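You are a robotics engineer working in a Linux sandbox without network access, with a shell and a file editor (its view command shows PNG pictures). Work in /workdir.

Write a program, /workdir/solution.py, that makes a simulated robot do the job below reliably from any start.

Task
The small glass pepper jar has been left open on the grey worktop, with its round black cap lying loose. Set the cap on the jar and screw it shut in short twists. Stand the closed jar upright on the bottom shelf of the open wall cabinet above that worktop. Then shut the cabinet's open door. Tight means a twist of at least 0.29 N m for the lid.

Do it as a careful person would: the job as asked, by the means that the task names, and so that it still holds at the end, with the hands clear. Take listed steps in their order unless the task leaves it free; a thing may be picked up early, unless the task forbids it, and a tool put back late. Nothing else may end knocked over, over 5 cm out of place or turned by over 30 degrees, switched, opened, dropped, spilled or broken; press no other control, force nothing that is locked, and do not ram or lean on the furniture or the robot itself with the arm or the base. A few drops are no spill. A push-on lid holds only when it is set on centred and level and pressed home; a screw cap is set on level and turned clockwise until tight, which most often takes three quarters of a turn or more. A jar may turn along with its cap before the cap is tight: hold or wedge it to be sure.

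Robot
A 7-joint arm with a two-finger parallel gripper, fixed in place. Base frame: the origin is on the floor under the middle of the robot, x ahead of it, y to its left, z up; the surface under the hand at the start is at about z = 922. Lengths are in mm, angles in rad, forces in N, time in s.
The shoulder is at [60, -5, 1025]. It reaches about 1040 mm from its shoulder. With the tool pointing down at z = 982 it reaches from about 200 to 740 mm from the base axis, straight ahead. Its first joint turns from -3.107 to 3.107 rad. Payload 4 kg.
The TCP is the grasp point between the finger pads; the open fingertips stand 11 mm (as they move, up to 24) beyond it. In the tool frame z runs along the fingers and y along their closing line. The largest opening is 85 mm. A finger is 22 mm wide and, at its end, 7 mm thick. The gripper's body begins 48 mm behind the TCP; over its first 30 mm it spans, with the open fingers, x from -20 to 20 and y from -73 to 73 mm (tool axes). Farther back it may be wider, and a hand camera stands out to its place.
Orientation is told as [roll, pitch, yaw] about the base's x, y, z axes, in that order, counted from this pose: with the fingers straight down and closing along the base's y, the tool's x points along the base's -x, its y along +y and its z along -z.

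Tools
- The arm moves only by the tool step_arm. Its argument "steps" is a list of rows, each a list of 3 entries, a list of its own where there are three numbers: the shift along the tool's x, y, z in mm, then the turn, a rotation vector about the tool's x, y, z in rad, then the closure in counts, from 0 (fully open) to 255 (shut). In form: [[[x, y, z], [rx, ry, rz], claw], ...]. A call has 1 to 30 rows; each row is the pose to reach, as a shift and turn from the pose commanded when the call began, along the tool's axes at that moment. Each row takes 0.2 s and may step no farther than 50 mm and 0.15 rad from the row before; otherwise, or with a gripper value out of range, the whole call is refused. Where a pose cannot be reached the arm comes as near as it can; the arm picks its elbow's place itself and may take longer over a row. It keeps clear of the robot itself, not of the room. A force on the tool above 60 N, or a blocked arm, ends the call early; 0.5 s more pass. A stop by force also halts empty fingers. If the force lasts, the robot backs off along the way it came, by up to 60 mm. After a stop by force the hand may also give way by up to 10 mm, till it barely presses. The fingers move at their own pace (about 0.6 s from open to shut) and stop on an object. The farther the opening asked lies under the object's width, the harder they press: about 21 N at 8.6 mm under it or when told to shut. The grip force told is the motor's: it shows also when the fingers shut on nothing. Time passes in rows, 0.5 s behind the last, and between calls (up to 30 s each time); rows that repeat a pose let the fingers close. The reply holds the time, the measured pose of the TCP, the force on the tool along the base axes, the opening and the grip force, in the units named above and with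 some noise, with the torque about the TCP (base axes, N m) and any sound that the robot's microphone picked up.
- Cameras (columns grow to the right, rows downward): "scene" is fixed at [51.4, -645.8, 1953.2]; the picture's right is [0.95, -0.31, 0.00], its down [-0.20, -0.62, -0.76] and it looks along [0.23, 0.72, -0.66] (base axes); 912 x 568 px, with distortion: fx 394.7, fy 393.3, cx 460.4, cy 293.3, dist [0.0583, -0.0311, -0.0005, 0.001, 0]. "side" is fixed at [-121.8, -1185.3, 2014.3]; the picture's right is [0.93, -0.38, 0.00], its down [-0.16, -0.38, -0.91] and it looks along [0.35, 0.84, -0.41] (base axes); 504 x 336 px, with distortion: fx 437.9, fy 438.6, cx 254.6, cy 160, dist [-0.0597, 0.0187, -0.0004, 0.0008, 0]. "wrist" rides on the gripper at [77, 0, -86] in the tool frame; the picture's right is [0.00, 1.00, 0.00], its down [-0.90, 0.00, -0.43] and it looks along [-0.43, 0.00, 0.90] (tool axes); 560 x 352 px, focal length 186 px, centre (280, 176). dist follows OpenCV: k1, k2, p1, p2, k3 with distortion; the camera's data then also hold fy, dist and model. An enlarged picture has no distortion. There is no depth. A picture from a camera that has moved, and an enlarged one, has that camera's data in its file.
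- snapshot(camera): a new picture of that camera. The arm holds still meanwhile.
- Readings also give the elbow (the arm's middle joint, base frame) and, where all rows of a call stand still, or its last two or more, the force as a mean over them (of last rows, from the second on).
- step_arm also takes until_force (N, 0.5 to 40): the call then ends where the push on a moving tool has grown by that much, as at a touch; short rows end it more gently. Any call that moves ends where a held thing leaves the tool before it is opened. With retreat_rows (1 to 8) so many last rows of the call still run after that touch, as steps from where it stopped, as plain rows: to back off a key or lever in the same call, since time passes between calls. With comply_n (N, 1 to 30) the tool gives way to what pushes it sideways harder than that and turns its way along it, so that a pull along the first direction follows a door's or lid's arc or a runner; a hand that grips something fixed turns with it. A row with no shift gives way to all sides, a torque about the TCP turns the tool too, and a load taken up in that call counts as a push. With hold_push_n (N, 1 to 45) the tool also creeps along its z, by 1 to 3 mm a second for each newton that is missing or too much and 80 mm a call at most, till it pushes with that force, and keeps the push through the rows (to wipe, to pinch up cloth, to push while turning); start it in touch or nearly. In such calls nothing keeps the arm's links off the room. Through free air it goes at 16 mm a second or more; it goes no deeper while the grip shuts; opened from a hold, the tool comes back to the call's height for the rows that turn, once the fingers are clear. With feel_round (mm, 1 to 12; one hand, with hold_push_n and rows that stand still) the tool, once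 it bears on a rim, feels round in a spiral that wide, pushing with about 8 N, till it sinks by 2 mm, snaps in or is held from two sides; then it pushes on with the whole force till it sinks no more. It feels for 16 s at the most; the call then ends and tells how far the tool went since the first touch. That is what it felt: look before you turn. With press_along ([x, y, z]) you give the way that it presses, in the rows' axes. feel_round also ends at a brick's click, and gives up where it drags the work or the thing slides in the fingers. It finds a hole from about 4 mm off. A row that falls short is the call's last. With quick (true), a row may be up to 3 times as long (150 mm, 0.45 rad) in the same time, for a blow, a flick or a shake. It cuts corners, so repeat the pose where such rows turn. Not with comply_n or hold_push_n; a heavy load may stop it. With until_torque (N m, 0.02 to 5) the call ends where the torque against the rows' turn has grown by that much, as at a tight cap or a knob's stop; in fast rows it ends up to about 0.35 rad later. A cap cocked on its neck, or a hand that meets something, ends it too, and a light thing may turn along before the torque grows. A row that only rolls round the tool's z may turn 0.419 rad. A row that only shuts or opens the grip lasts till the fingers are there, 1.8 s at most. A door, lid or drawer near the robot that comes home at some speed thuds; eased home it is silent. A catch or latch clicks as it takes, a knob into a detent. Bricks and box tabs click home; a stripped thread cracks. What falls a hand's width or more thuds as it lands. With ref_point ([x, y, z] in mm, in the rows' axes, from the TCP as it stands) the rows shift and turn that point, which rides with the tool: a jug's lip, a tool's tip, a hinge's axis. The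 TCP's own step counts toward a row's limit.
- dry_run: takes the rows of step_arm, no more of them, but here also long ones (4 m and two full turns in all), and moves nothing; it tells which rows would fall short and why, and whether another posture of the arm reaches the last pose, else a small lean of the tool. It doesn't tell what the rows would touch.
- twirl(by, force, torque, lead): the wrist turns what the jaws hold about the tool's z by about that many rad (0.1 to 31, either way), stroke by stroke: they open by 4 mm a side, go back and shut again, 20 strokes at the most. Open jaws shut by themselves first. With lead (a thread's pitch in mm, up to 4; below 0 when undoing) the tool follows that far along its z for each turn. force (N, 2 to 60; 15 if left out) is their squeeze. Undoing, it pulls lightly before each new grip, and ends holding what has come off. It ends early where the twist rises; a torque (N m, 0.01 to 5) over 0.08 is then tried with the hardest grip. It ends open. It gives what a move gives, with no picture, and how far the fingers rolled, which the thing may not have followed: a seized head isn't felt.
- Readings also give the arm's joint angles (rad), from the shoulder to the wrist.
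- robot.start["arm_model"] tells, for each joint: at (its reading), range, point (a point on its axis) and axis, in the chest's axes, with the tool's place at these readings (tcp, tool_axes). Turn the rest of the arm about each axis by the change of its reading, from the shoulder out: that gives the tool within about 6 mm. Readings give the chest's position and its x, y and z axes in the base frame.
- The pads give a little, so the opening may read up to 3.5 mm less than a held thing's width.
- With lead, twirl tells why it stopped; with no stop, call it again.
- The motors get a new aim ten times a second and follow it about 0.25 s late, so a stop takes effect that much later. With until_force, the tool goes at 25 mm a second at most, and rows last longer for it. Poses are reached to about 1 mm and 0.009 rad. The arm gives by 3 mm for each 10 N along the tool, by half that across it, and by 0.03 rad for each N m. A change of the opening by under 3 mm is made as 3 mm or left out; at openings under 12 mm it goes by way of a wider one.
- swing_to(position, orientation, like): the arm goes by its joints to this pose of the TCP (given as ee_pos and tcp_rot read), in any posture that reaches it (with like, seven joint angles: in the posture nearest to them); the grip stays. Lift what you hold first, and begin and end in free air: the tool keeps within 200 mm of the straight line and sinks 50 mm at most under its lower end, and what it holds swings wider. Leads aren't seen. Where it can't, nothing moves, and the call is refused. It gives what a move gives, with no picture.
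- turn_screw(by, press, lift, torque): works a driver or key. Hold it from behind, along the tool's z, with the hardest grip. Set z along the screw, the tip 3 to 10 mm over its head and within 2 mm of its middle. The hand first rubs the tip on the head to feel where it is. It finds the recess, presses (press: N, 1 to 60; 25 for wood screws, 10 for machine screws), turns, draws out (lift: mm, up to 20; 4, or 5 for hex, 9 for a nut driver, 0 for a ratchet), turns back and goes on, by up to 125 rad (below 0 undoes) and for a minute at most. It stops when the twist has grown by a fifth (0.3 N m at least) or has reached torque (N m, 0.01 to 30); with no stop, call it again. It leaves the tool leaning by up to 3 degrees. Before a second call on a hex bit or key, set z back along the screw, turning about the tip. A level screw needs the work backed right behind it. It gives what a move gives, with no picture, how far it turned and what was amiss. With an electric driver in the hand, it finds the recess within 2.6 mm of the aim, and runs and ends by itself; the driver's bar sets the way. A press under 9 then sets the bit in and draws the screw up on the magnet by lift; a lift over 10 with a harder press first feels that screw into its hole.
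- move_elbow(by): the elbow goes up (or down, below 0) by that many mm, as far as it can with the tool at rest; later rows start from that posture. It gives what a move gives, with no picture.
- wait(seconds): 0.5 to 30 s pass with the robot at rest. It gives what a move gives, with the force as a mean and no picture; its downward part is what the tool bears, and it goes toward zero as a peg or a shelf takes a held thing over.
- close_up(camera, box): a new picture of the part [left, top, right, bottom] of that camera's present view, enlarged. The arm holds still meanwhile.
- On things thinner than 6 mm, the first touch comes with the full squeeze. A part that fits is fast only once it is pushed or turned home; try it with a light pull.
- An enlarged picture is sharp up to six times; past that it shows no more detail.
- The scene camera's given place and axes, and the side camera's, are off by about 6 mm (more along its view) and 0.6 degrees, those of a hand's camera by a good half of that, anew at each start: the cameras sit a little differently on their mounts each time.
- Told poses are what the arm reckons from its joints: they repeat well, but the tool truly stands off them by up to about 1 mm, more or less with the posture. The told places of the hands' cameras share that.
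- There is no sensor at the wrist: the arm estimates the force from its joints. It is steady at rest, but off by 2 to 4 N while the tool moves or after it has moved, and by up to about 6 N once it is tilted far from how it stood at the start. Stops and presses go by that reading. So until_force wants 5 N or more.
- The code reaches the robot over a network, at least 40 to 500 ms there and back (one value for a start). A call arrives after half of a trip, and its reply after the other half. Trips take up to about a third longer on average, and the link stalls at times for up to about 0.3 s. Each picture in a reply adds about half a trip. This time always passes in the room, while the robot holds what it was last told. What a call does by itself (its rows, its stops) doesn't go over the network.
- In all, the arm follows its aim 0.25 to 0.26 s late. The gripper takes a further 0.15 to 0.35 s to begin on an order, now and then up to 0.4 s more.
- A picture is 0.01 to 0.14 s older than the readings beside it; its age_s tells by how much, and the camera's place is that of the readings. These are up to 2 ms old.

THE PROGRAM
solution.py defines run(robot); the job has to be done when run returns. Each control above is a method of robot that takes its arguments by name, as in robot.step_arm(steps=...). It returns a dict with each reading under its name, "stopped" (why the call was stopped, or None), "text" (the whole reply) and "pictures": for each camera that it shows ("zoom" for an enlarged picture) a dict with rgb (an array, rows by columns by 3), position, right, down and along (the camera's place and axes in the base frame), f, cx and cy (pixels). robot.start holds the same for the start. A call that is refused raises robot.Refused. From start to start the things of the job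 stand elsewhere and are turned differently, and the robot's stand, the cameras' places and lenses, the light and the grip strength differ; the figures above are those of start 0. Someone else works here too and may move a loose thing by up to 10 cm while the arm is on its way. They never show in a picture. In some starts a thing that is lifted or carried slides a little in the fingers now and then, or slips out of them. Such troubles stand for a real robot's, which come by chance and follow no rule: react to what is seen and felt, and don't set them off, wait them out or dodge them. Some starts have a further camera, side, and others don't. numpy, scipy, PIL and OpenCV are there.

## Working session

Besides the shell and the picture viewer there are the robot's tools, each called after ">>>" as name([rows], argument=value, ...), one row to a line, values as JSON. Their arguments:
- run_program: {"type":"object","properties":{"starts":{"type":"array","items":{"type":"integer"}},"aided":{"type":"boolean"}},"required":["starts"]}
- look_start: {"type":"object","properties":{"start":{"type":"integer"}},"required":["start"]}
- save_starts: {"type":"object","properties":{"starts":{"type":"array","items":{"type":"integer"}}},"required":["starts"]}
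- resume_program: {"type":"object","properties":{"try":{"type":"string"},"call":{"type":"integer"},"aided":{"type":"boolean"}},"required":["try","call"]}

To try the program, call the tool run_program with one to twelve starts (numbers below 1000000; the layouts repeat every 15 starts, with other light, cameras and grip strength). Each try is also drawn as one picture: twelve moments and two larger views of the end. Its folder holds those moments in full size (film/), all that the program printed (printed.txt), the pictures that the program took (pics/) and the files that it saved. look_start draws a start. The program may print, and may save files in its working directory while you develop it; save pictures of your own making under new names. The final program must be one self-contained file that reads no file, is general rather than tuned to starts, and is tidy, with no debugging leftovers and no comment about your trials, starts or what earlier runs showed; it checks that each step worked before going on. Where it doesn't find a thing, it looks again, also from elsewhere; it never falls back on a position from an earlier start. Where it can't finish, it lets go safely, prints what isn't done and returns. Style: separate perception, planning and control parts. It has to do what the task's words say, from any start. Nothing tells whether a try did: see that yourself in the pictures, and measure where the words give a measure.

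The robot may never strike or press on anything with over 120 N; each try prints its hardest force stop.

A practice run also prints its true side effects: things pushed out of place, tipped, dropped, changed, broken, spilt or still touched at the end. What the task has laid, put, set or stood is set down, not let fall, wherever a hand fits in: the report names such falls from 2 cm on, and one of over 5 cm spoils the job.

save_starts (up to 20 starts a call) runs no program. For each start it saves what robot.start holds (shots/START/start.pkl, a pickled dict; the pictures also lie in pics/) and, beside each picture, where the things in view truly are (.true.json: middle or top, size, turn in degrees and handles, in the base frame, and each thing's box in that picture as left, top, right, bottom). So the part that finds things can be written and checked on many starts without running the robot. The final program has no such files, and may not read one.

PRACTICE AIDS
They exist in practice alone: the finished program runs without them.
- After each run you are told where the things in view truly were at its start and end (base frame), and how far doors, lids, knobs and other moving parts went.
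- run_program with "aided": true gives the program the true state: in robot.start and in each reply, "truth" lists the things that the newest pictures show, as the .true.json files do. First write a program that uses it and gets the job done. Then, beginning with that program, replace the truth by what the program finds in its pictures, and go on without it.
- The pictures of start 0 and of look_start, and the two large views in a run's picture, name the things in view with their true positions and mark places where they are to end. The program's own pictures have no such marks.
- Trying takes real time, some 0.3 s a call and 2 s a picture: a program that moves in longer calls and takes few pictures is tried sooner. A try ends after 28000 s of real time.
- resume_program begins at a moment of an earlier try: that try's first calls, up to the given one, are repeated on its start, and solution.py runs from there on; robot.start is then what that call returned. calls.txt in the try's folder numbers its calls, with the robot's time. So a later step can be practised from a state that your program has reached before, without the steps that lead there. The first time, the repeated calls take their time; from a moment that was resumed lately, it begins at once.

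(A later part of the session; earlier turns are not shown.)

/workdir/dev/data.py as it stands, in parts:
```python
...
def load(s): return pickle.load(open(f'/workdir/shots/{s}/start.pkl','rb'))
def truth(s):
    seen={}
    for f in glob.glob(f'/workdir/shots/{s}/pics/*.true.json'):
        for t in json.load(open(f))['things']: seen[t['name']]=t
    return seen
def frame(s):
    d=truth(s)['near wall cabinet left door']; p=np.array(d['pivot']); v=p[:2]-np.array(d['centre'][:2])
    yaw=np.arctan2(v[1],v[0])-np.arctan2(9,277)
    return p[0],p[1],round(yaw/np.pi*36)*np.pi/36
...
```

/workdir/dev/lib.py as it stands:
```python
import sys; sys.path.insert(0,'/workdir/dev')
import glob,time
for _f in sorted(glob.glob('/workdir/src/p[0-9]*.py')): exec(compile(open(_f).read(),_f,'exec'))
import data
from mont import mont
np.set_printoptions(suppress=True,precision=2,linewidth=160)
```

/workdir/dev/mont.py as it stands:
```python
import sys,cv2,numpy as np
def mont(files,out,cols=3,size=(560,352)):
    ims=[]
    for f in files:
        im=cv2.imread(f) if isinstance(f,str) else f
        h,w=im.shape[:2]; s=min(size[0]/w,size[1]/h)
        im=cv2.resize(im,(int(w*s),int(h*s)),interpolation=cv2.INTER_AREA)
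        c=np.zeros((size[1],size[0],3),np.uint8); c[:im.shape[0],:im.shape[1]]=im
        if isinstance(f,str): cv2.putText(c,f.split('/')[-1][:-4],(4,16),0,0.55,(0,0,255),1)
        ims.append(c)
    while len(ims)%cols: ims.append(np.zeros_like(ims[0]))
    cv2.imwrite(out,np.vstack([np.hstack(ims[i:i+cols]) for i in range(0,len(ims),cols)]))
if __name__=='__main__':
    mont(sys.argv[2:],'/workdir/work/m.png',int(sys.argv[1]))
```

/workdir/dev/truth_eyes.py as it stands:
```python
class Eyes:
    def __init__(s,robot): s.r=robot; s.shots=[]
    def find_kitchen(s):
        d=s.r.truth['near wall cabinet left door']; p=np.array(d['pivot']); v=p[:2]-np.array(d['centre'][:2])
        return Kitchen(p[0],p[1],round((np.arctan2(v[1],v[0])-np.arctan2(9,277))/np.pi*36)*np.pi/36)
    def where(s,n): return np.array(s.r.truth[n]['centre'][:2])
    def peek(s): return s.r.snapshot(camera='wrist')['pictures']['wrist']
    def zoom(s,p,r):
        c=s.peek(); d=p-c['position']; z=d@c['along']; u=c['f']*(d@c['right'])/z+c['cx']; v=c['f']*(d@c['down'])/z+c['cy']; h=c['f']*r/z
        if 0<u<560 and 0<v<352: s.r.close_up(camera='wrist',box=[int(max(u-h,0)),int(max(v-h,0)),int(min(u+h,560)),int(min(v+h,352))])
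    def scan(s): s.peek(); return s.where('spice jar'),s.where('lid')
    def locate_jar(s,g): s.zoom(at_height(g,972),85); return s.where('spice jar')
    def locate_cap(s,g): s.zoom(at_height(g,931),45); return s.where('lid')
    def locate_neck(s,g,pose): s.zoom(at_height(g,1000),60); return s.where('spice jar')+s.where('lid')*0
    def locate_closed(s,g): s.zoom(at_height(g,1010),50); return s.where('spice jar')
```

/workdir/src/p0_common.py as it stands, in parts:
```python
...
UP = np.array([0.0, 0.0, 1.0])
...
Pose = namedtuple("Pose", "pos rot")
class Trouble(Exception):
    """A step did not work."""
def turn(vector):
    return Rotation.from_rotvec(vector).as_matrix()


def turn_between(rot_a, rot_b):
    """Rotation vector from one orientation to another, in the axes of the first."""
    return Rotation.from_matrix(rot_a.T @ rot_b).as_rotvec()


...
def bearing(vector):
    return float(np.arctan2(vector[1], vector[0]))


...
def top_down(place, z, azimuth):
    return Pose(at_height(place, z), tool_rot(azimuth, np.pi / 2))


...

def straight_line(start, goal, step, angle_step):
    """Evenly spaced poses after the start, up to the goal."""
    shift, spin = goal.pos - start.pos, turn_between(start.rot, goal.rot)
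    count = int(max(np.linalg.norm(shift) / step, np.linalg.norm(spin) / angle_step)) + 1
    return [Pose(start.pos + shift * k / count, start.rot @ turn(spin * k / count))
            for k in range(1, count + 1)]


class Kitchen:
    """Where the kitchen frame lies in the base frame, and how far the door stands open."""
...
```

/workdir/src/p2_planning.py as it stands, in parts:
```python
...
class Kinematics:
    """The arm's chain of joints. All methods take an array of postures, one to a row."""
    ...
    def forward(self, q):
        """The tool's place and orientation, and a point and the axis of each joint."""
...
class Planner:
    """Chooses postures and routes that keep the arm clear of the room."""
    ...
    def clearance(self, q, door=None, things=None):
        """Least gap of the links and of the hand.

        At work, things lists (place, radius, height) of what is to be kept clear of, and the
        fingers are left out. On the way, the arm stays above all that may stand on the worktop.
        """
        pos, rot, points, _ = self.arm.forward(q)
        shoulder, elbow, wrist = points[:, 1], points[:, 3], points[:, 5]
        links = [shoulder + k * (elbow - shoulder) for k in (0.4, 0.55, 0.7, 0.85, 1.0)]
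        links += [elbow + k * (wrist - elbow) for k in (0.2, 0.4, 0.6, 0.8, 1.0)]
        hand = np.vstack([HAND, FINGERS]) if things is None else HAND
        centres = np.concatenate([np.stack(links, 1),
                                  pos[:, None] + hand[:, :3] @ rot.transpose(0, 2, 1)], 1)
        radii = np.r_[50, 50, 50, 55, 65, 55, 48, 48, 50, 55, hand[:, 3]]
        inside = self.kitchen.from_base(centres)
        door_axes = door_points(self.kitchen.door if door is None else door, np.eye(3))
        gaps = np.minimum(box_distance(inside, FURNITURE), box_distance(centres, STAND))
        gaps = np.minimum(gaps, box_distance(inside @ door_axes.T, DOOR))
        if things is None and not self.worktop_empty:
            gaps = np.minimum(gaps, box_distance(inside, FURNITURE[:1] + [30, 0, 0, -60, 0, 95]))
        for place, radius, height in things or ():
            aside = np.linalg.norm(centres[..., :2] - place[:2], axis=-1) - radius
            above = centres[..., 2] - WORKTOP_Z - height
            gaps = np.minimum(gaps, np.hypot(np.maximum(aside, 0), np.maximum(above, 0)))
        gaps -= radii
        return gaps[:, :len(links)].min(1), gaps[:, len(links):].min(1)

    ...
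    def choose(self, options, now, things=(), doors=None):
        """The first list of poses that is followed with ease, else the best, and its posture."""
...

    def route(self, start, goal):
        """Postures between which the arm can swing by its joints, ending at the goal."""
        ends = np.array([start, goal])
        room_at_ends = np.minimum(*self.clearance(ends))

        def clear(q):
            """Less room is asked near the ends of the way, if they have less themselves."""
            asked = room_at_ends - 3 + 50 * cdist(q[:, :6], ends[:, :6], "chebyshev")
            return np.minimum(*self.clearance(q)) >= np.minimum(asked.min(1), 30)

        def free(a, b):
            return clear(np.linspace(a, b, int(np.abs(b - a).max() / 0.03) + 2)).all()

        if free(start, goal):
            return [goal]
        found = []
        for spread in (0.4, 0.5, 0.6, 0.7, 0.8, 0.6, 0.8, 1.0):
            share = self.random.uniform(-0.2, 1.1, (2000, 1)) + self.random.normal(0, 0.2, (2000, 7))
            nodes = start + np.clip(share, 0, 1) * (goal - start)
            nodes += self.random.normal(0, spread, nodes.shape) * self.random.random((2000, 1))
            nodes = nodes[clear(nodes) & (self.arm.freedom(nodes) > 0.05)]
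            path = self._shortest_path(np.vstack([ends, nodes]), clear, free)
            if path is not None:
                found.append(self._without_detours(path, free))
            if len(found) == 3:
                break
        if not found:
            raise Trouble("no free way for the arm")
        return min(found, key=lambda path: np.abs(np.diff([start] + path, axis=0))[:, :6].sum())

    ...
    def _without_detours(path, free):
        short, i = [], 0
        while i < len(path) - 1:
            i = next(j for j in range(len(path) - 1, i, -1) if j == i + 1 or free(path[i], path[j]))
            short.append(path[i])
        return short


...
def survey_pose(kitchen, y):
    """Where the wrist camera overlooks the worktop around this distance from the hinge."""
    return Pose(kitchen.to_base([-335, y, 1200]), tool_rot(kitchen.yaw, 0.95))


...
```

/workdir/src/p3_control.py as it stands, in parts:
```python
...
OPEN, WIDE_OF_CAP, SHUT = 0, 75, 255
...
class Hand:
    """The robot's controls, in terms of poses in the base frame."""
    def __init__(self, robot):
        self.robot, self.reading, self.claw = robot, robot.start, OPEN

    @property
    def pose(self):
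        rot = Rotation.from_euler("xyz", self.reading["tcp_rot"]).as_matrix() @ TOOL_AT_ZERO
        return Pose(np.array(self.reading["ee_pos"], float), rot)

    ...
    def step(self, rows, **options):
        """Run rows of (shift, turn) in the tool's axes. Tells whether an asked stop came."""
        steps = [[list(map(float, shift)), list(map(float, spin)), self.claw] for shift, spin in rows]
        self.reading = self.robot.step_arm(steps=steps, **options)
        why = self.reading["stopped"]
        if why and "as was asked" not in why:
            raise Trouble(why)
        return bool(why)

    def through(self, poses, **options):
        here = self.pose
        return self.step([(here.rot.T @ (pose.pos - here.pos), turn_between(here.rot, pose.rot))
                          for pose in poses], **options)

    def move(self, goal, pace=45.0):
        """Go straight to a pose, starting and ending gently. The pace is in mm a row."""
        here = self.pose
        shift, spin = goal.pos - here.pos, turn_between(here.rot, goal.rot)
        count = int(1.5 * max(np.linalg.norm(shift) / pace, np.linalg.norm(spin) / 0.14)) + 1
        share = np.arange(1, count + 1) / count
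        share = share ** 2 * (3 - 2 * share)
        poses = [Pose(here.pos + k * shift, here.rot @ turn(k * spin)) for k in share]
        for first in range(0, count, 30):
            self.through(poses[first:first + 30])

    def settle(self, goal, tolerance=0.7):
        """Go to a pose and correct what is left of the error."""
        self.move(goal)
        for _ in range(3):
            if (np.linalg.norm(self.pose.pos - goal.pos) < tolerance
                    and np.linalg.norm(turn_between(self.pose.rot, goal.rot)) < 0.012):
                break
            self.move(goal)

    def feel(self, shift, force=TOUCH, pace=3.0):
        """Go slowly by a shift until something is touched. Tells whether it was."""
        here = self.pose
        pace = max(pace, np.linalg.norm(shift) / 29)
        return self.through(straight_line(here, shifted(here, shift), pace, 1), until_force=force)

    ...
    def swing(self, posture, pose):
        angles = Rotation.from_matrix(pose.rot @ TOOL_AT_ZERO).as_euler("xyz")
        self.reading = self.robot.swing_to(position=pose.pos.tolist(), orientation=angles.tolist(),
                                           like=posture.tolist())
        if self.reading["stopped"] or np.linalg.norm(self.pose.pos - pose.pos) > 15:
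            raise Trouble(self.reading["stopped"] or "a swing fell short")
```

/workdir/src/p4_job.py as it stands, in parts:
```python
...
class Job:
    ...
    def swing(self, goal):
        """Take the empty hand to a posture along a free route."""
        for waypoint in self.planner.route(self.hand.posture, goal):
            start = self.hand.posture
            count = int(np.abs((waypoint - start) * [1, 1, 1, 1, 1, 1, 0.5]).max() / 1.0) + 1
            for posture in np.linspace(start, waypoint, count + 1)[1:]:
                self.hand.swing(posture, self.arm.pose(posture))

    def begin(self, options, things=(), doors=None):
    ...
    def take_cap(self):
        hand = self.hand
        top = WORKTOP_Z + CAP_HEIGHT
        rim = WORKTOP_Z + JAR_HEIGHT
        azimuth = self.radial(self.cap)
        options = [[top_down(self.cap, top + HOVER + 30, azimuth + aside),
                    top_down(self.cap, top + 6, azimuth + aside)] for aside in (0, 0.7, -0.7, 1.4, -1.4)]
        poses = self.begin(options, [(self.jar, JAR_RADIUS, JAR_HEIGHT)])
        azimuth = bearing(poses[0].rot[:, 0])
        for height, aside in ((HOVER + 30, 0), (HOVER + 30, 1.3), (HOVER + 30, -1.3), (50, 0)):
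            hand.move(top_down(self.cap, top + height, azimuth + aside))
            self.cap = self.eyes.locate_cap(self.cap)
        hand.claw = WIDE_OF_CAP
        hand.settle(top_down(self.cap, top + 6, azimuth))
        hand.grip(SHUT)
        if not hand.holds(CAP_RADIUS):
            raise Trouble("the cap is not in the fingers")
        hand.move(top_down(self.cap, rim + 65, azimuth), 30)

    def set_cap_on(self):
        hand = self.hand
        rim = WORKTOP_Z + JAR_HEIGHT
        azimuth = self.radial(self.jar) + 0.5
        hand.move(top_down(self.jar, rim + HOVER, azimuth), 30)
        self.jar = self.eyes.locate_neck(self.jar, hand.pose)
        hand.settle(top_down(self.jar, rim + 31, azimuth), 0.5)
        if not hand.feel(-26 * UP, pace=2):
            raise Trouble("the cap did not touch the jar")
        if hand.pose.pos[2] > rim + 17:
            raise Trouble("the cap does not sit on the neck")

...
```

```bash
cd /workdir; cat runs/013_start3/log.txt
```

```text
1 begin/swing/swing t 6.9 p [340.1, 253.9, 1051.4] F [-0.2, -2.0, -0.2] M [0.39, -0.04, -0.02] w 85.3 0.0 q [-1.96 -0.69 -1.89  1.34 -0.62  1.97 -1.26] want [-1.96 -0.69 -1.89  1.34 -0.62  1.97 -1.27] 
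2 begin/swing/swing t 9.3 p [258.6, 64.6, 1021.8] F [-0.1, -2.3, -0.3] M [0.26, 0.07, -0.09] w 85.3 0.0 q [-1.98 -0.33 -2.03  1.85 -0.1   1.6  -1.16] want [-2.05 -0.3  -2.13  1.85 -0.08  1.6  -1.21] 
3 begin/swing/swing swing_to REFUSED it found no way there; nothing moved
```

View /workdir/runs/013_start3/film.png

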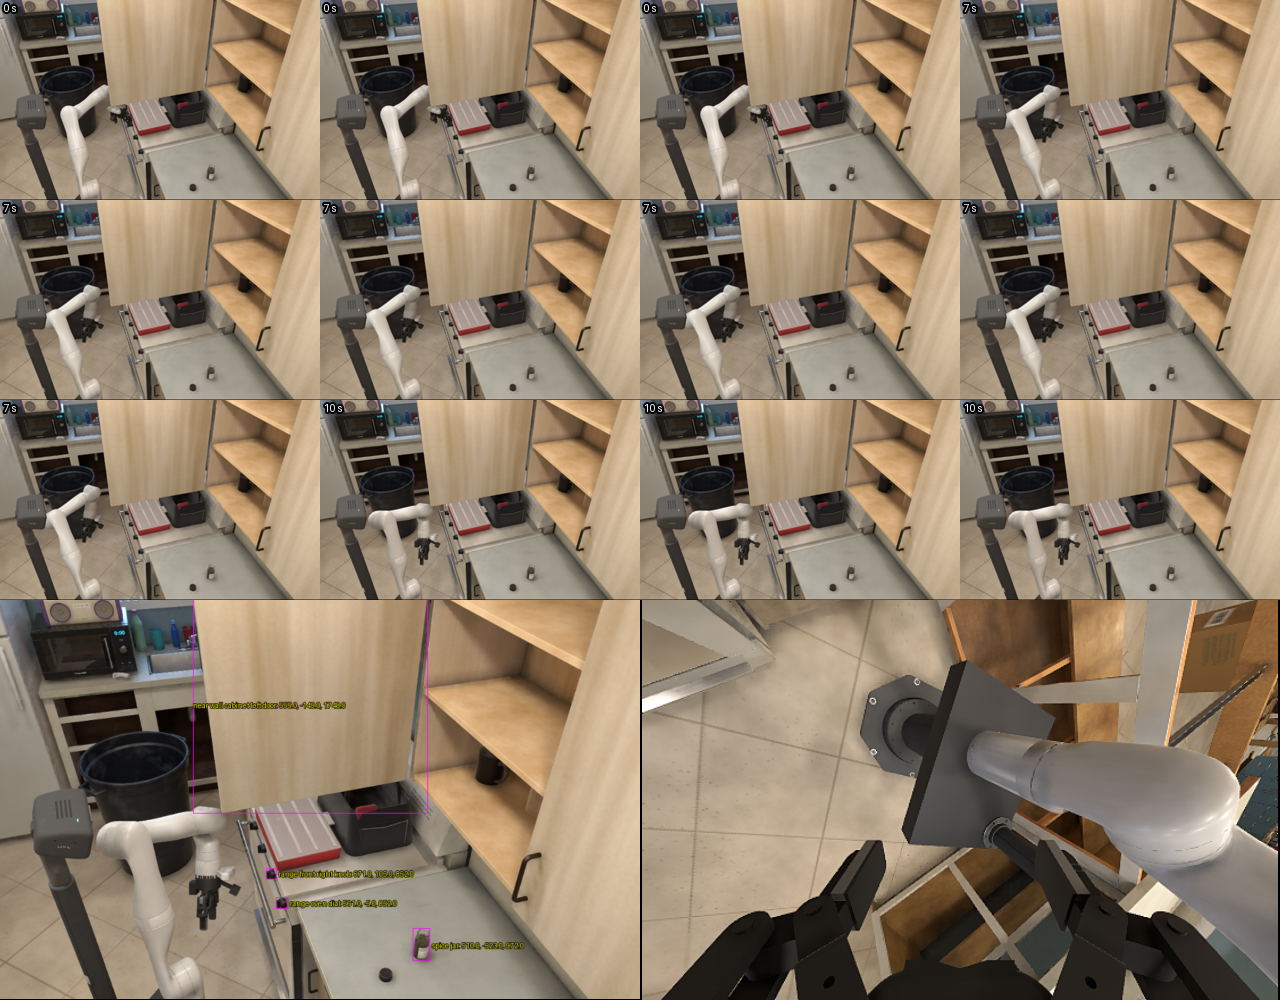

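```bash
cd /workdir; cat > dev/t5.py <<'E'
from lib import *
d=data.load(3); K=Kitchen(*data.frame(3)); kin=Kinematics(d); P=Planner(kin,K); q0=np.array(d['joint angles'])
poses,q=P.choose([[survey_pose(K,-430)]],q0); r=P.route(q0,q)
for w in r: print(w,kin.pose(w).pos,kin.forward(w[None])[2][0,3])
a=np.array([-1.98,-0.33,-2.03,1.85,-0.1,1.6,-1.16])
for w in np.linspace(a,r[2] if len(r)>2 else r[-1],8): print('  ',w,kin.pose(w).pos,kin.forward(w[None])[2][0,3],P.clearance(w[None]))
E
python3 dev/t5.py
```

```text
[-1.96 -0.69 -1.89  1.34 -0.62  1.97 -1.27] [ 339.88  253.7  1051.69] [ 150.28  258.35 1344.7 ]
[-2.05 -0.3  -2.13  1.85 -0.08  1.6  -1.21] [ 258.65   64.42 1021.58] [ 105.38  120.79 1425.57]
[-2.04 -0.14 -1.98  2.2  -0.11  1.5  -0.16] [142.35  43.99 988.27] [  76.47   64.22 1440.55]
[-2.72  0.55 -2.02  1.6   0.53  1.15 -0.05] [ 216.06 -406.18 1200.  ] [-141.97  -75.25 1386.45]
   [-1.98 -0.33 -2.03  1.85 -0.1   1.6  -1.16] [ 257.87   64.47 1020.53] [ 102.98  135.81 1420.98] (array([44.58]), array([77.43]))
   [-1.99 -0.3  -2.02  1.9  -0.1   1.59 -1.02] [ 242.57   58.68 1015.48] [  99.81  125.6  1424.67] (array([39.26]), array([72.27]))
   [-2.   -0.28 -2.02  1.95 -0.1   1.57 -0.87] [ 226.8    53.85 1010.51] [  96.43  115.36 1428.05] (array([37.82]), array([68.02]))
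   [-2.01 -0.25 -2.01  2.   -0.11  1.56 -0.73] [ 210.6    49.97 1005.64] [  92.85  105.12 1431.15] (array([38.81]), array([64.72]))
   [-2.01 -0.22 -2.    2.05 -0.11  1.54 -0.59] [ 194.02   47.06 1000.94] [  89.05   94.87 1433.95] (array([37.12]), array([62.4]))
   [-2.02 -0.19 -2.    2.1  -0.11  1.53 -0.45] [177.09  45.1  996.44] [  85.06   84.63 1436.45] (array([34.5]), array([61.05]))
   [-2.03 -0.17 -1.99  2.15 -0.11  1.51 -0.3 ] [159.85  44.08 992.2 ] [  80.86   74.41 1438.65] (array([33.27]), array([60.63]))
   [-2.04 -0.14 -1.98  2.2  -0.11  1.5  -0.16] [142.35  43.99 988.27] [  76.47   64.22 1440.55] (array([33.46]), array([61.09]))
```

```bash
cd /workdir; python3 - <<'E'
f='src/p2_planning.py'; s=open(f).read()
s=s.replace('''        gaps -= radii
''','''        column = np.stack([shoulder - k * UP for k in (0, 70, 140)] + links[:2], 1)
        to_column = np.linalg.norm(centres[:, len(links):, None] - column[:, None], axis=-1).min(-1)
        gaps[:, len(links):] = np.minimum(gaps[:, len(links):], to_column - 75)
        gaps -= radii
''')
open(f,'w').write(s)
f='src/p4_job.py'; s=open(f).read()
s=s.replace('''        for waypoint in self.planner.route(self.hand.posture, goal):
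            start = self.hand.posture
            count = int(np.abs((waypoint - start) * [1, 1, 1, 1, 1, 1, 0.5]).max() / 1.0) + 1
            for posture in np.linspace(start, waypoint, count + 1)[1:]:
                self.hand.swing(posture, self.arm.pose(posture))
''','''        for attempt in range(4):
            try:
                for waypoint in self.planner.route(self.hand.posture, goal, direct=attempt == 0):
                    start = self.hand.posture
                    count = int(np.abs((waypoint - start) * [1, 1, 1, 1, 1, 1, 0.5]).max()) + 1
                    for posture in np.linspace(start, waypoint, count + 1)[1:]:
                        self.hand.swing(posture, self.arm.pose(posture))
                return
            except self.hand.robot.Refused:
                continue
        raise Trouble("the arm refused every route")
''')
open(f,'w').write(s)
f='src/p2_planning.py'; s=open(f).read()
s=s.replace("def route(self, start, goal):","def route(self, start, goal, direct=True):").replace("        if free(start, goal):\n            return [goal]\n","        if direct and free(start, goal):\n            return [goal]\n")
s=s.replace("found.append(self._without_detours(path, free))","found.append(self._without_detours(path, free) if direct else list(path[1:]))")
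open(f,'w').write(s)
E
python3 dev/t5.py | head -5; python3 dev/t4.py | cut -c1-110
cat > dev/mk.sh <<'E'
cd /workdir
case $1 in
aided) cat src/p0_common.py src/p2_planning.py src/p3_control.py dev/truth_eyes.py src/p4_job.py dev/aid.py $2 > solution.py;;
dev) cat src/p[0-9]*.py dev/aid.py $2 > solution.py;;
final) cat src/p[0-9]*.py > solution.py;;
esac
python3 -c "import solution"; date
E
bash dev/mk.sh aided
```

```text
[-2.25 -0.79 -1.39  1.23 -0.89  1.94 -1.86] [ 498.72  103.75 1113.16] [ 242.04  243.83 1315.61]
[-2.04 -0.48 -2.06  2.06  0.4   1.53 -1.06] [ 213.72  -91.57 1049.09] [ 136.67  184.15 1395.56]
[-2.37  0.13 -2.15  2.18  0.41  1.39 -0.31] [ 169.81 -125.86 1003.03] [  13.68  -24.08 1442.58]
[-2.72  0.55 -2.02  1.6   0.53  1.15 -0.05] [ 216.06 -406.18 1200.  ] [-141.97  -75.25 1386.45]
   [-1.98 -0.33 -2.03  1.85 -0.1   1.6  -1.16] [ 257.87   64.47 1020.53] [ 102.98  135.81 1420.98] (array([44.58]), array([77.43]))
0 survey 1.0 carry 123 [-150. -215.] 94 1.0 0.7 cap 1.0 shelf 0.82 0.6 [-1.63  1.21 -1.78  2.24  0.99  0.14  0
1 survey 1.0 carry 79 [-255. -500.] 232 1.0 0.7 cap 1.0 shelf 0.96 0.6 [-1.03  0.38  0.37  2.22  1.43 -1.46 -0
2 survey 1.0 carry 149 [-150. -545.] 168 1.0 0.7 cap 1.0 shelf 0.9 0.6 [-2.08  0.57 -1.11  2.21  1.64 -0.76 -0
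3 survey 1.0 carry 93 [-180. -200.] 171 0.82 0.7 cap 1.0 shelf 0.71 0.6 [-0.8   0.47  0.83  2.22  1.39 -1.68 -
4 survey 1.0 carry 175 [-150. -215.] 192 1.0 0.7 cap 1.0 shelf 1.0 0.6 [-2.14  0.83 -1.39  2.16  1.74 -0.4  -0
5 survey 1.0 carry 124 [-165. -485.] 157 0.81 0.7 cap 1.0 shelf 1.0 0.6 [-2.03  1.18 -1.71  2.16  0.93  0.1   
6 survey 1.0 carry 79 [-240. -470.] 274 1.0 0.7 cap 1.0 shelf 0.93 0.6 [-2.13  1.19 -1.67  2.19  0.06  0.03  1
7 survey 1.0 carry 124 [-165. -485.] 44 0.81 0.7 cap 1.0 shelf 1.0 0.6 [-2.03  1.18 -1.71  2.16  0.93  0.1   0
8 survey 1.0 carry 179 [-135. -470.] 125 1.0 0.7 cap 1.0 shelf 1.0 0.6 [-1.76  0.59 -1.09  2.18  1.62 -0.74 -0
9 survey 1.0 carry 124 [-165. -485.] 241 0.81 0.7 cap 1.0 shelf 1.0 0.6 [-2.03  1.18 -1.71  2.16  0.93  0.1   
10 survey 1.0 carry 124 [-180. -515.] 64 0.81 0.7 cap 1.0 shelf 1.0 0.6 [-2.09  1.18 -1.71  2.15  0.92  0.1   
11 survey 1.0 carry 124 [-165. -485.] 124 0.82 0.7 cap 1.0 shelf 1.0 0.6 [-2.03  1.18 -1.71  2.15  0.93  0.1  
12 survey 1.0 carry 175 [-150. -485.] 231 1.0 0.7 cap 1.0 shelf 1.0 0.6 [-2.55  0.6  -1.1   2.17  1.62 -0.72 -
13 survey 1.0 carry 124 [-180. -515.] 119 0.82 0.7 cap 1.0 shelf 1.0 0.6 [-2.09  1.18 -1.71  2.15  0.93  0.1  
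14 survey 1.0 carry 124 [-180. -515.] 38 1.0 0.7 cap 1.0 shelf 1.0 0.6 [-2.09  1.18 -1.71  2.15  0.93  0.1   0
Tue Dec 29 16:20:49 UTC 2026
```

>>> run_program(starts=[3], aided=true)

```text
start 3: the program ran to its end; ended at 88 s after 46 calls; force stops 0; side effects: spice jar/cap is still touched; picture: runs/014_start3/film.png
truly, at the start (base frame, mm): spice jar middle [510.0, -523.0, 972.0], turned 37.0 degrees; near wall cabinet left door middle [555.0, -149.0, 1748.0], turned to 90.0 degrees (shut 0.0, open 100.0); range oven dial middle [561.0, -5.0, 852.0], turned to 0.0 degrees (shut 0.0, open 260.0); range front right knob middle [671.0, 105.0, 852.0], turned to 180.0 degrees (shut 180.0, open 0.0); screw organiser lid middle [833.0, 87.0, 982.0], turned to -0.0 degrees (shut 0.0, open 100.0); screw organiser middle [833.0, 87.0, 952.0], turned 46.0 degrees; range back right knob middle [782.0, 216.0, 852.0], turned to 180.0 degrees (shut 180.0, open 0.0)
truly, at the end (base frame, mm): spice jar middle [489.0, -353.0, 972.0], turned 46.0 degrees; near wall cabinet left door middle [555.0, -149.0, 1748.0], turned to 90.0 degrees (shut 0.0, open 100.0); lid middle [490.0, -353.0, 1031.0], turned -1.0 degrees; near base cabinet drawer middle [470.0, -467.0, 772.0], slid to 0.0 (shut 0.0, open 360.0); range oven dial middle [561.0, -5.0, 852.0], turned to 0.0 degrees (shut 0.0, open 260.0)
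truly, parts that move: near wall cabinet left door turns from 0 (shut) to 100 (open) degrees: 90 at the start, 90 to 90 on the way, 90 at the end; range oven dial turns from 0 (shut) to 260 (open) degrees: 0 at the start, 0 to 0 on the way, 0 at the end; range front right knob turns from 180 (shut) to 0 (open) degrees: 180 at the start, 180 to 180 on the way, 180 at the end; screw organiser lid turns from 0 (shut) to 100 (open) degrees: -0 at the start, -0 to -0 on the way, -0 at the end; range back right knob turns from 180 (shut) to 0 (open) degrees: 180 at the start, 180 to 180 on the way, 180 at the end; near base cabinet drawer slides from 0 (shut) to 360 (open) mm: 0 at the start, 0 to 0 on the way, 0 at the end
Traceback (most recent call last):
  File "solution.py", line 753, in run
    try: _run(Spy(robot))
         ~~~~^^^^^^^^^^^^
  File "solution.py", line 719, in run
    job.set_cap_on()
    ~~~~~~~~~~~~~~^^
  File "solution.py", line 630, in set_cap_on
    raise Trouble("the cap does not sit on the neck")
<run_path>.Trouble: the cap does not sit on the neck
```

```bash
cd /workdir; cut -c1-260 runs/014_start3/log.txt; ls runs/014_start3/pics | grep png
```

```text
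1 begin/swing/swing t 5.9 p [498.8, 104.3, 1112.7] F [-0.6, -0.6, 0.7] M [0.1, 0.03, 0.0] w 85.3 0.0 q [-2.25 -0.79 -1.39  1.24 -0.89  1.94 -1.86] want [-2.25 -0.79 -1.39  1.23 -0.89  1.94 -1.86] 
2 begin/swing/swing t 8.6 p [325.9, 19.3, 1037.6] F [0.3, -1.4, 0.7] M [0.27, 0.03, -0.01] w 85.3 0.0 q [-2.14 -0.67 -1.67  1.65 -0.27  1.75 -1.41] want [-2.14 -0.64 -1.72  1.65 -0.24  1.73 -1.46] 
3 begin/swing/swing t 11.4 p [213.7, -91.6, 1049.6] F [0.5, 1.9, -0.3] M [-0.18, 0.05, 0.13] w 85.3 0.0 q [-1.99 -0.52 -1.96  2.05  0.37  1.5  -0.99] want [-2.04 -0.48 -2.06  2.06  0.4   1.53 -1.06] 
4 begin/swing/swing t 14.2 p [170.0, -125.9, 1003.3] F [0.3, -1.1, 0.6] M [0.22, -0.08, 0.05] w 85.3 0.1 q [-2.21  0.16 -2.04  2.18  0.43  1.41 -0.36] want [-2.37  0.13 -2.15  2.18  0.41  1.39 -0.31] 
5 begin/swing/swing t 16.5 p [215.5, -406.6, 1200.7] F [0.5, -0.2, -0.6] M [-0.06, 0.16, 0.12] w 85.3 0.1 q [-2.71  0.55 -2.02  1.6   0.54  1.16 -0.05] want [-2.72  0.55 -2.02  1.6   0.53  1.15 -0.05] 
6 survey/scan/peek snapshot wrist ('spice jar', [510.0, -523.0, 972.0], 37.0, 0) ('lid', [389.0, -460.0, 931.0], -45.0, 0) 90.0
7 begin/swing/swing t 22.4 p [315.0, -491.2, 1127.2] F [-0.3, 0.2, -1.7] M [-0.28, -0.05, 0.02] w 85.3 0.0 q [-2.15  0.39 -1.23  1.61  0.24  0.74  0.07] want [-2.16  0.41 -1.27  1.61  0.28  0.74  0.03] 
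8 begin/swing/swing t 25.2 p [330.3, -589.8, 1170.4] F [-0.7, 1.8, -1.2] M [-0.4, -0.13, 0.03] w 85.3 0.1 q [-1.61  0.27 -0.52  1.61  0.03  0.33  0.12] want [-1.61  0.27 -0.51  1.61  0.03  0.33  0.12] 
9 begin/swing/swing t 28.3 p [461.3, -466.0, 1103.6] F [-0.2, 1.5, -1.4] M [-0.32, -0.06, -0.03] w 85.3 0.0 q [-0.69  0.22  0.21  1.79 -0.21  0.27  0.19] want [-0.69  0.22  0.21  1.79 -0.22  0.27  0.2 ] 
10 bring_jar/take_jar/move t 29.9 p [461.2, -466.3, 1009.0] F [-0.8, 1.5, -2.0] M [-0.42, -0.21, 0.08] w 85.3 0.0 q [-0.89  0.35 -0.03  1.96 -0.29 -0.04  0.3 ]  
11 locate_jar/zoom/peek snapshot wrist ('spice jar', [510.0, -523.0, 972.0], 37.0, 0) ('lid', [389.0, -460.0, 931.0], -45.0, 0) 90.0
12 take_jar/locate_jar/zoom close_up wrist ('spice jar', [510.0, -523.0, 972.0], 37.0, 0) ('lid', [389.0, -460.0, 931.0], -45.0, 0) 90.0
13 bring_jar/take_jar/move t 32.4 p [510.4, -522.7, 984.0] F [-0.1, 3.0, 0.1] M [-0.29, 0.12, -0.16] w 85.3 0.1 q [-0.86  0.53  0.    1.74 -0.29  0.    0.29]  
14 bring_jar/take_jar/grip t 35.1 p [509.8, -522.4, 983.6] F [-1.2, 0.0, -0.4] M [-0.15, 0.06, 0.11] w 42.5 41.9 q [-0.88  0.53 -0.02  1.74 -0.28 -0.    0.3 ]  mean force: [-0.81, 0.28, -0.35]
15 bring_jar/move t 36.4 p [509.6, -522.5, 991.6] F [-0.4, 0.8, -2.4] M [-0.25, 0.07, -0.05] w 42.5 42.6 q [-0.87  0.52 -0.01  1.74 -0.28  0.02  0.29]  
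16 bring_jar/move t 39.7 p [489.0, -353.1, 991.3] F [0.0, 1.5, -3.4] M [-0.4, -0.12, -0.06] w 42.5 42.4 q [-0.81  0.28 -0.14  2.15 -0.26 -0.15  0.27]  
17 bring_jar/feel t 42.2 p [489.2, -353.8, 983.8] F [-0.1, 0.7, -0.3] M [-0.24, 0.03, -0.03] w 42.5 42.3 q [-0.82  0.3  -0.15  2.16 -0.25 -0.19  0.26]  stopped in row 9: the force on the tool changed by as much as was asked; the commanded pose now lies on the 
18 bring_jar/grip t 44.0 p [488.8, -352.8, 983.8] F [0.1, 1.5, -1.0] M [-0.35, -0.08, -0.16] w 85.3 0.2 q [-0.81  0.3  -0.15  2.16 -0.25 -0.19  0.27]  mean force: [-0.02, 1.15, -0.97]
19 bring_jar/move t 45.7 p [430.3, -305.9, 1008.8] F [-1.3, 1.8, -0.5] M [-0.3, -0.11, -0.03] w 85.3 0.0 q [-0.92  0.09 -0.24  2.33 -0.17 -0.14  0.18]  
20 bring_jar/move t 47.2 p [429.8, -305.5, 1104.4] F [-1.0, 1.4, -1.0] M [-0.28, 0.06, 0.02] w 85.3 0.2 q [-1.04 -0.09 -0.31  2.12 -0.2   0.24  0.2 ]  
21 begin/swing/swing t 51.5 p [460.6, -425.3, 1127.8] F [-0.6, 0.3, -0.3] M [-0.1, 0.0, 0.02] w 85.3 0.1 q [-0.97  0.23 -0.13  1.54 -0.1   0.75  0.07] want [-0.99  0.23 -0.15  1.54 -0.09  0.75  0.06] 
22 begin/swing/swing t 54.8 p [389.0, -459.5, 1054.9] F [0.0, -1.7, 1.0] M [0.23, 0.01, 0.15] w 85.3 0.1 q [-0.94  0.64  0.03  0.93 -0.02  1.58  0.01] want [-0.95  0.64  0.01  0.92 -0.01  1.58  0.01] 
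23 take_cap/move t 55.8 p [388.6, -461.1, 1054.8] F [0.9, -1.4, -0.3] M [0.2, 0.18, 0.07] w 85.3 0.0 q [-0.94  0.64  0.03  0.92 -0.02  1.58  0.01]  
24 locate_cap/zoom/peek snapshot wrist ('spice jar', [489.0, -353.0, 972.0], 46.0, 0) ('lid', [389.0, -460.0, 931.0], -45.0, 0) 90.0
25 take_cap/locate_cap/zoom close_up wrist ('spice jar', [489.0, -353.0, 972.0], 46.0, 0) ('lid', [389.0, -460.0, 931.0], -45.0, 0) 90.0
26 take_cap/move t 59.9 p [389.3, -459.3, 1055.1] F [-0.1, -1.0, -0.4] M [0.13, 0.05, 0.05] w 85.3 0.1 q [-1.05  0.65 -0.23  0.93  0.14  1.58  1.22]  
27 locate_cap/zoom/peek snapshot wrist ('spice jar', [489.0, -353.0, 972.0], 46.0, 0) ('lid', [389.0, -460.0, 931.0], -45.0, 0) 90.0
28 take_cap/locate_cap/zoom close_up wrist ('spice jar', [489.0, -353.0, 972.0], 46.0, 0) ('lid', [389.0, -460.0, 931.0], -45.0, 0) 90.0
29 take_cap/move t 66.8 p [389.1, -459.8, 1055.3] F [0.8, -0.7, -0.4] M [0.03, 0.2, 0.03] w 85.3 0.1 q [-0.82  0.64  0.3   0.94 -0.18  1.58 -1.18]  
30 locate_cap/zoom/peek snapshot wrist ('spice jar', [489.0, -353.0, 972.0], 46.0, 0) ('lid', [389.0, -460.0, 931.0], -45.0, 0) 90.0
31 take_cap/locate_cap/zoom close_up wrist ('spice jar', [489.0, -353.0, 972.0], 46.0, 0) ('lid', [389.0, -460.0, 931.0], -45.0, 0) 90.0
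32 take_cap/move t 71.0 p [388.3, -460.0, 989.7] F [-0.4, -0.7, 1.4] M [0.08, 0.0, 0.09] w 85.3 0.1 q [-0.94  0.66  0.03  1.09 -0.02  1.39  0.01]  
33 locate_cap/zoom/peek snapshot wrist ('spice jar', [489.0, -353.0, 972.0], 46.0, 0) ('lid', [389.0, -460.0, 931.0], -45.0, 0) 90.0
34 take_cap/locate_cap/zoom close_up wrist ('spice jar', [489.0, -353.0, 972.0], 46.0, 0) ('lid', [389.0, -460.0, 931.0], -45.0, 0) 90.0
35 take_cap/settle/move t 73.3 p [389.8, -460.0, 946.7] F [0.4, -1.1, 0.8] M [0.15, 0.09, 0.13] w 60.1 0.0 q [-0.94  0.68  0.03  1.2  -0.02  1.26  0.02]  
36 take_cap/settle/move t 74.2 p [388.9, -460.5, 945.4] F [0.1, -1.7, 1.1] M [0.18, 0.0, 0.05] w 60.1 0.1 q [-0.93  0.69  0.03  1.19 -0.02  1.27  0.02]  
37 take_cap/settle/move t 75.2 p [388.9, -460.2, 946.8] F [0.5, -1.2, 0.5] M [0.04, 0.17, 0.15] w 60.1 0.0 q [-0.94  0.68  0.03  1.2  -0.02  1.25  0.02]  
38 take_cap/settle/move t 76.1 p [389.1, -459.4, 945.0] F [-0.2, -1.2, 0.5] M [0.17, -0.01, 0.13] w 60.1 0.1 q [-0.93  0.69  0.03  1.19 -0.02  1.27  0.01]  
39 take_cap/grip t 78.1 p [388.7, -459.1, 945.8] F [0.2, -0.6, 0.3] M [0.08, 0.1, 0.12] w 39.2 42.5 q [-0.93  0.69  0.03  1.19 -0.02  1.27  0.01]  mean force: [0.16, -0.67, 0.26]
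40 take_cap/move t 80.4 p [388.7, -460.8, 1086.9] F [0.0, -0.2, -0.1] M [0.04, 0.03, 0.02] w 39.2 42.6 q [-0.94  0.65  0.05  0.81 -0.03  1.69  0.02]  
41 set_cap_on/move t 82.9 p [489.3, -353.1, 1106.6] F [1.1, -1.6, 0.4] M [0.26, 0.22, 0.06] w 39.2 42.6 q [-0.74  0.62 -0.11  0.8   0.07  1.72  0.46]  
42 locate_neck/zoom/peek snapshot wrist ('spice jar', [489.0, -353.0, 972.0], 46.0, 0) ('lid', [489.0, -353.0, 1092.0], -2.0, 1) 90.0
43 set_cap_on/locate_neck/zoom close_up wrist ('spice jar', [489.0, -353.0, 972.0], 46.0, 0) ('lid', [489.0, -354.0, 1092.0], -2.0, 1) 90.0
44 set_cap_on/settle/move t 84.6 p [488.5, -353.2, 1052.8] F [-1.4, -2.2, -0.1] M [0.42, -0.14, 0.0] w 39.2 42.8 q [-0.76  0.62 -0.15  0.97  0.09  1.56  0.45]  
45 set_cap_on/settle/move t 85.5 p [489.4, -353.0, 1052.7] F [-0.8, -0.3, 0.7] M [0.1, -0.04, 0.1] w 39.2 42.7 q [-0.76  0.62 -0.15  0.98  0.08  1.55  0.45]  
46 set_cap_on/feel t 87.7 p [489.5, -353.0, 1045.7] F [-0.3, -0.9, 1.7] M [0.22, -0.03, 0.16] w 39.2 42.9 q [-0.76  0.62 -0.15  0.99  0.08  1.53  0.45]  stopped in row 7: the force on the tool changed by as much as was asked; the commanded pose now lies on the
000_scene.png
000_side.png
000_wrist.png
009_wrist.png
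016_wrist.png
017_zoom.png
033_wrist.png
034_zoom.png
037_wrist.png
038_zoom.png
041_wrist.png
042_zoom.png
044_wrist.png
045_zoom.png
055_wrist.png
056_zoom.png
```

```bash
cd /workdir; python3 dev/mont.py 3 runs/014_start3/pics/{009_wrist,016_wrist,017_zoom,033_wrist,034_zoom,044_wrist,045_zoom,055_wrist,056_zoom}.png; python3 - <<'E'
f='src/p3_control.py'; s=open(f).read()
s=s.replace('''        self.robot, self.reading, self.claw = robot, robot.start, OPEN
''','''        self.robot, self.reading, self.claw = robot, robot.start, OPEN
        self.aim = self.pose
''')
s=s.replace('''        why = self.reading["stopped"]
''','''        why = self.reading["stopped"]
        shift, spin = rows[-1]
        aim = Pose(self.aim.pos + self.aim.rot @ shift, self.aim.rot @ turn(spin))
        trust = 1.0 if why or np.linalg.norm(self.pose.pos - aim.pos) > 2.5 else 0.2
        self.aim = between(aim, self.pose, trust)
''')
s=s.replace('''        here = self.pose
        return self.step(''','''        here = self.aim
        return self.step(''').replace('''        here = self.pose
        shift, spin = goal.pos - here.pos, turn_between(here.rot, goal.rot)
''','''        here = self.aim
        shift, spin = goal.pos - here.pos, turn_between(here.rot, goal.rot)
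''').replace('''        share = share ** 2 * (3 - 2 * share)
        poses = [Pose(here.pos + k * shift, here.rot @ turn(k * spin)) for k in share]
''','''        poses = [between(here, goal, k ** 2 * (3 - 2 * k)) for k in share]
''').replace('''        here = self.pose
        pace = max''','''        here = self.aim
        pace = max''').replace('''        if self.reading["stopped"] or np.linalg''','''        self.aim = between(pose, self.pose, 0.3)
        if self.reading["stopped"] or np.linalg''').replace("def settle(self, goal, tolerance=0.7):","def settle(self, goal):").replace("(np.linalg.norm(self.pose.pos - goal.pos) < tolerance","(np.linalg.norm(self.aim.pos - goal.pos) < 0.3").replace("turn_between(self.pose.rot, goal.rot)) < 0.012","turn_between(self.aim.rot, goal.rot)) < 0.005")
open(f,'w').write(s)
f='src/p0_common.py'; s=open(f).read()
s=s.replace('''def straight_line(''','''def between(start, goal, share):
    return Pose(start.pos + share * (goal.pos - start.pos),
                start.rot @ turn(share * turn_between(start.rot, goal.rot)))


def straight_line(''').replace('''    return [Pose(start.pos + shift * k / count, start.rot @ turn(spin * k / count))
            for k in range(1, count + 1)]''','''    return [between(start, goal, k / count) for k in range(1, count + 1)]''')
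open(f,'w').write(s)
f='src/p4_job.py'; s=open(f).read()
s=s.replace("azimuth), 0.5)","azimuth))")
open(f,'w').write(s)
E
cat > dev/x1.py <<'E'
def _run(robot):
    h=Hand(robot); h.claw=SHUT; az=bearing(h.pose.rot[:,0])
    def tr():
        robot.snapshot(camera='wrist'); j=robot.truth['spice jar']; l=robot.truth['lid']
        return np.array(j['centre']),j['tilt'],np.array(l['centre']),l['tilt']
    for off in ((0,0),(1,0),(0,-1.5),(-2,0),(0,3),(3,-2)):
        j=tr()[0]
        h.settle(top_down(j[:2]+off,1052,az))
        t=h.feel(-26*UP,pace=2); print('off',off,'touch',t,h.pose.pos,h.force,tr())
        if h.pose.pos[2]>1040:
            try: h.step([(np.zeros(3),np.zeros(3))]*5,hold_push_n=8)
            except Trouble as e: print('T',e)
            print('   push',h.pose.pos,h.force,tr())
        if h.pose.pos[2]>1040:
            try: h.step([(np.zeros(3),np.zeros(3))]*3,hold_push_n=9,feel_round=4)
            except Trouble as e: print('T',e)
            print('   round',h.pose.pos,h.force,tr(),h.reading['text'].split('\n')[-1])
        h.aim=h.pose
        h.move(top_down(h.pose.pos,1058,az),6); print('   up',tr())
E
bash dev/mk.sh aided dev/x1.py
```

```text
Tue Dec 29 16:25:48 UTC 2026
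```

View /workdir/work/m.png

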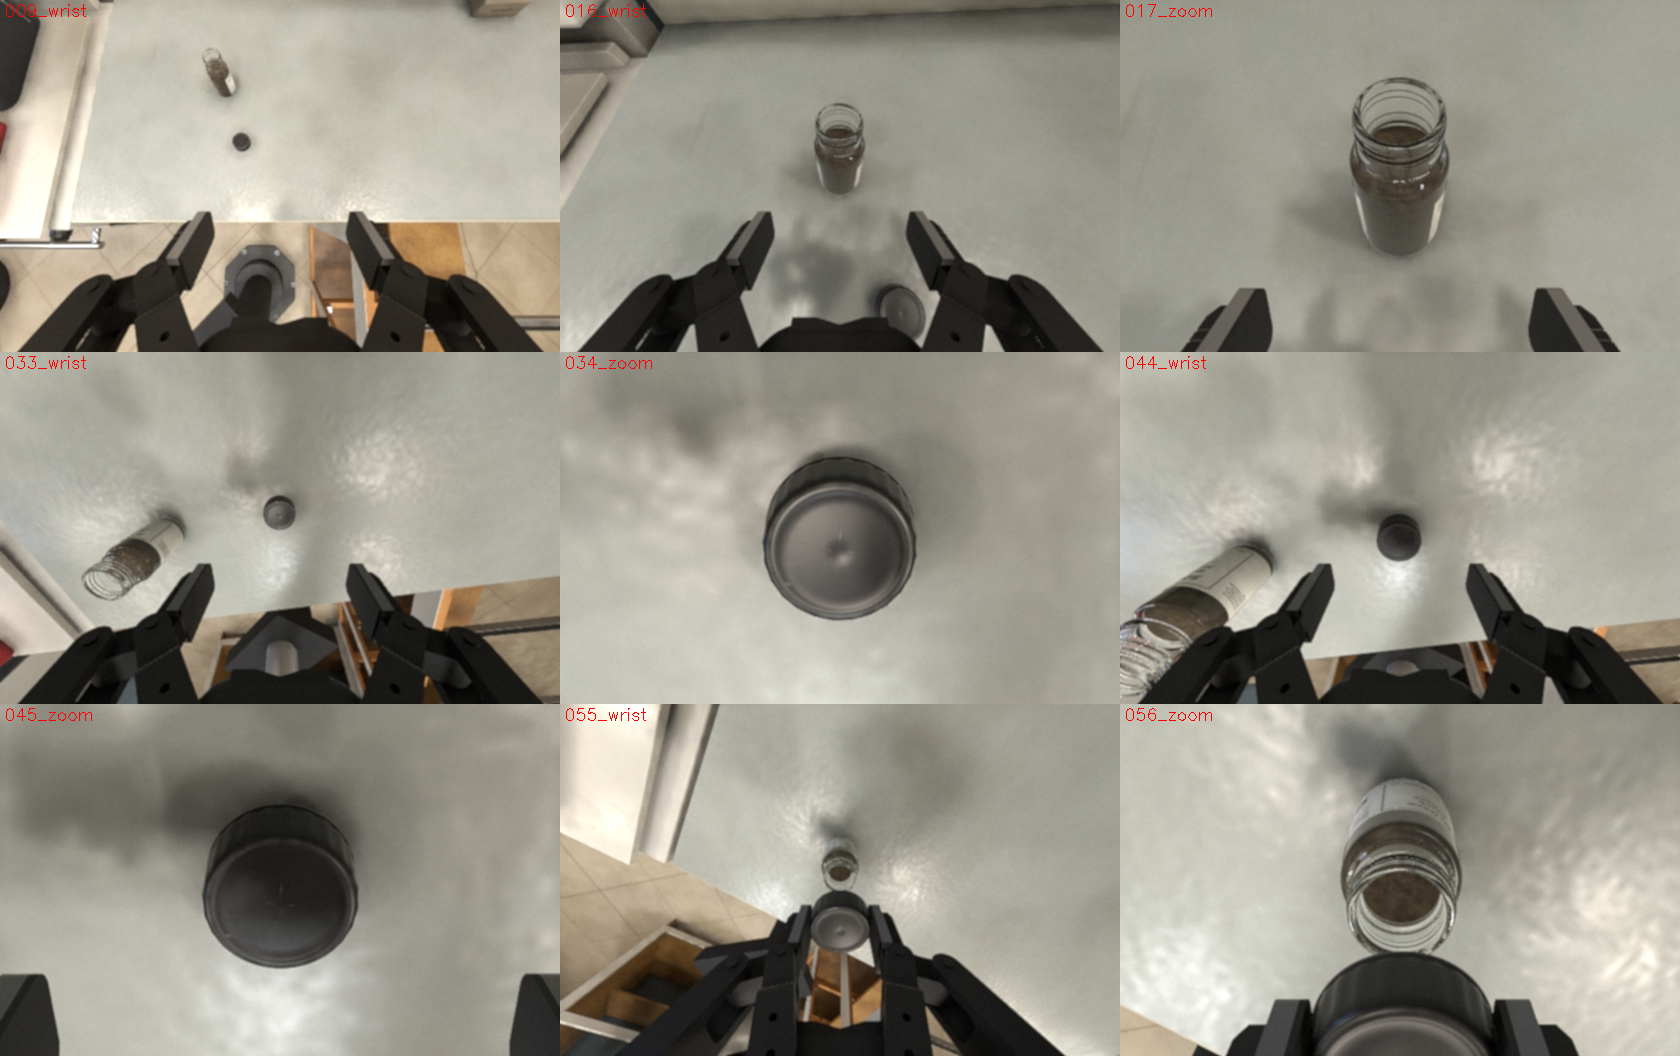

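>>> resume_program(try="runs/014_start3", call=45, aided=true)

```text
start 3: the program ran to its end; ended at 130 s after 36 calls; force stops 0; side effects: spice jar/cap is still touched; picture: runs/015_start3/film.png
truly, at the start (base frame, mm): spice jar middle [510.0, -523.0, 972.0], turned 37.0 degrees; near wall cabinet left door middle [555.0, -149.0, 1748.0], turned to 90.0 degrees (shut 0.0, open 100.0); range oven dial middle [561.0, -5.0, 852.0], turned to 0.0 degrees (shut 0.0, open 260.0); range front right knob middle [671.0, 105.0, 852.0], turned to 180.0 degrees (shut 180.0, open 0.0); screw organiser lid middle [833.0, 87.0, 982.0], turned to -0.0 degrees (shut 0.0, open 100.0); screw organiser middle [833.0, 87.0, 952.0], turned 46.0 degrees; range back right knob middle [782.0, 216.0, 852.0], turned to 180.0 degrees (shut 180.0, open 0.0)
truly, at the end (base frame, mm): spice jar middle [491.0, -355.0, 996.0], turned 46.0 degrees; near wall cabinet left door middle [555.0, -149.0, 1748.0], turned to 90.0 degrees (shut 0.0, open 100.0); lid middle [491.0, -354.0, 1043.0], turned -1.0 degrees; near base cabinet drawer middle [470.0, -467.0, 772.0], slid to 0.0 (shut 0.0, open 360.0); range oven dial middle [561.0, -5.0, 852.0], turned to 0.0 degrees (shut 0.0, open 260.0)
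truly, parts that move: near wall cabinet left door turns from 0 (shut) to 100 (open) degrees: 90 at the start, 90 to 90 on the way, 90 at the end; range oven dial turns from 0 (shut) to 260 (open) degrees: 0 at the start, 0 to 0 on the way, 0 at the end; range front right knob turns from 180 (shut) to 0 (open) degrees: 180 at the start, 180 to 180 on the way, 180 at the end; screw organiser lid turns from 0 (shut) to 100 (open) degrees: -0 at the start, -0 to -0 on the way, -0 at the end; range back right knob turns from 180 (shut) to 0 (open) degrees: 180 at the start, 180 to 180 on the way, 180 at the end; near base cabinet drawer slides from 0 (shut) to 360 (open) mm: 0 at the start, 0 to 0 on the way, 0 at the end
off (0, 0) touch True [ 489.  -353.2 1034.2] [ 0.3 -1.6  1.7] (array([ 489., -353.,  972.]), 0, array([ 489., -353., 1020.]), 0)
   up (array([ 489., -354.,  996.]), 1, array([ 489., -354., 1043.]), 1)
off (1, 0) touch True [ 489.7 -354.5 1034. ] [-0.4  0.   0.6] (array([ 490., -355.,  972.]), 0, array([ 490., -355., 1020.]), 1)
   up (array([ 490., -354.,  996.]), 0, array([ 490., -354., 1043.]), 0)
off (0, -1.5) touch True [ 490.5 -355.8 1034. ] [-0.3 -1.6  0.3] (array([ 490., -356.,  972.]), 0, array([ 490., -356., 1020.]), 0)
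   up (array([ 490., -356.,  996.]), 0, array([ 490., -356., 1043.]), 0)
off (-2, 0) touch True [ 487.8 -355.4 1034.1] [-0.4 -1.9  0.5] (array([ 488., -356.,  972.]), 0, array([ 488., -356., 1020.]), 0)
   up (array([ 488., -355.,  996.]), 0, array([ 488., -356., 1043.]), 0)
off (0, 3) touch True [ 488.4 -351.3 1034.2] [-0.1 -0.3  0.5] (array([ 489., -351.,  972.]), 0, array([ 488., -351., 1020.]), 0)
   up (array([ 488., -352.,  996.]), 0, array([ 488., -352., 1043.]), 0)
off (3, -2) touch True [ 490.6 -354.4 1034. ] [-0.7 -0.9  0.3] (array([ 491., -355.,  972.]), 0, array([ 491., -354., 1020.]), 0)
   up (array([ 491., -355.,  996.]), 0, array([ 491., -354., 1044.]), 0)
```

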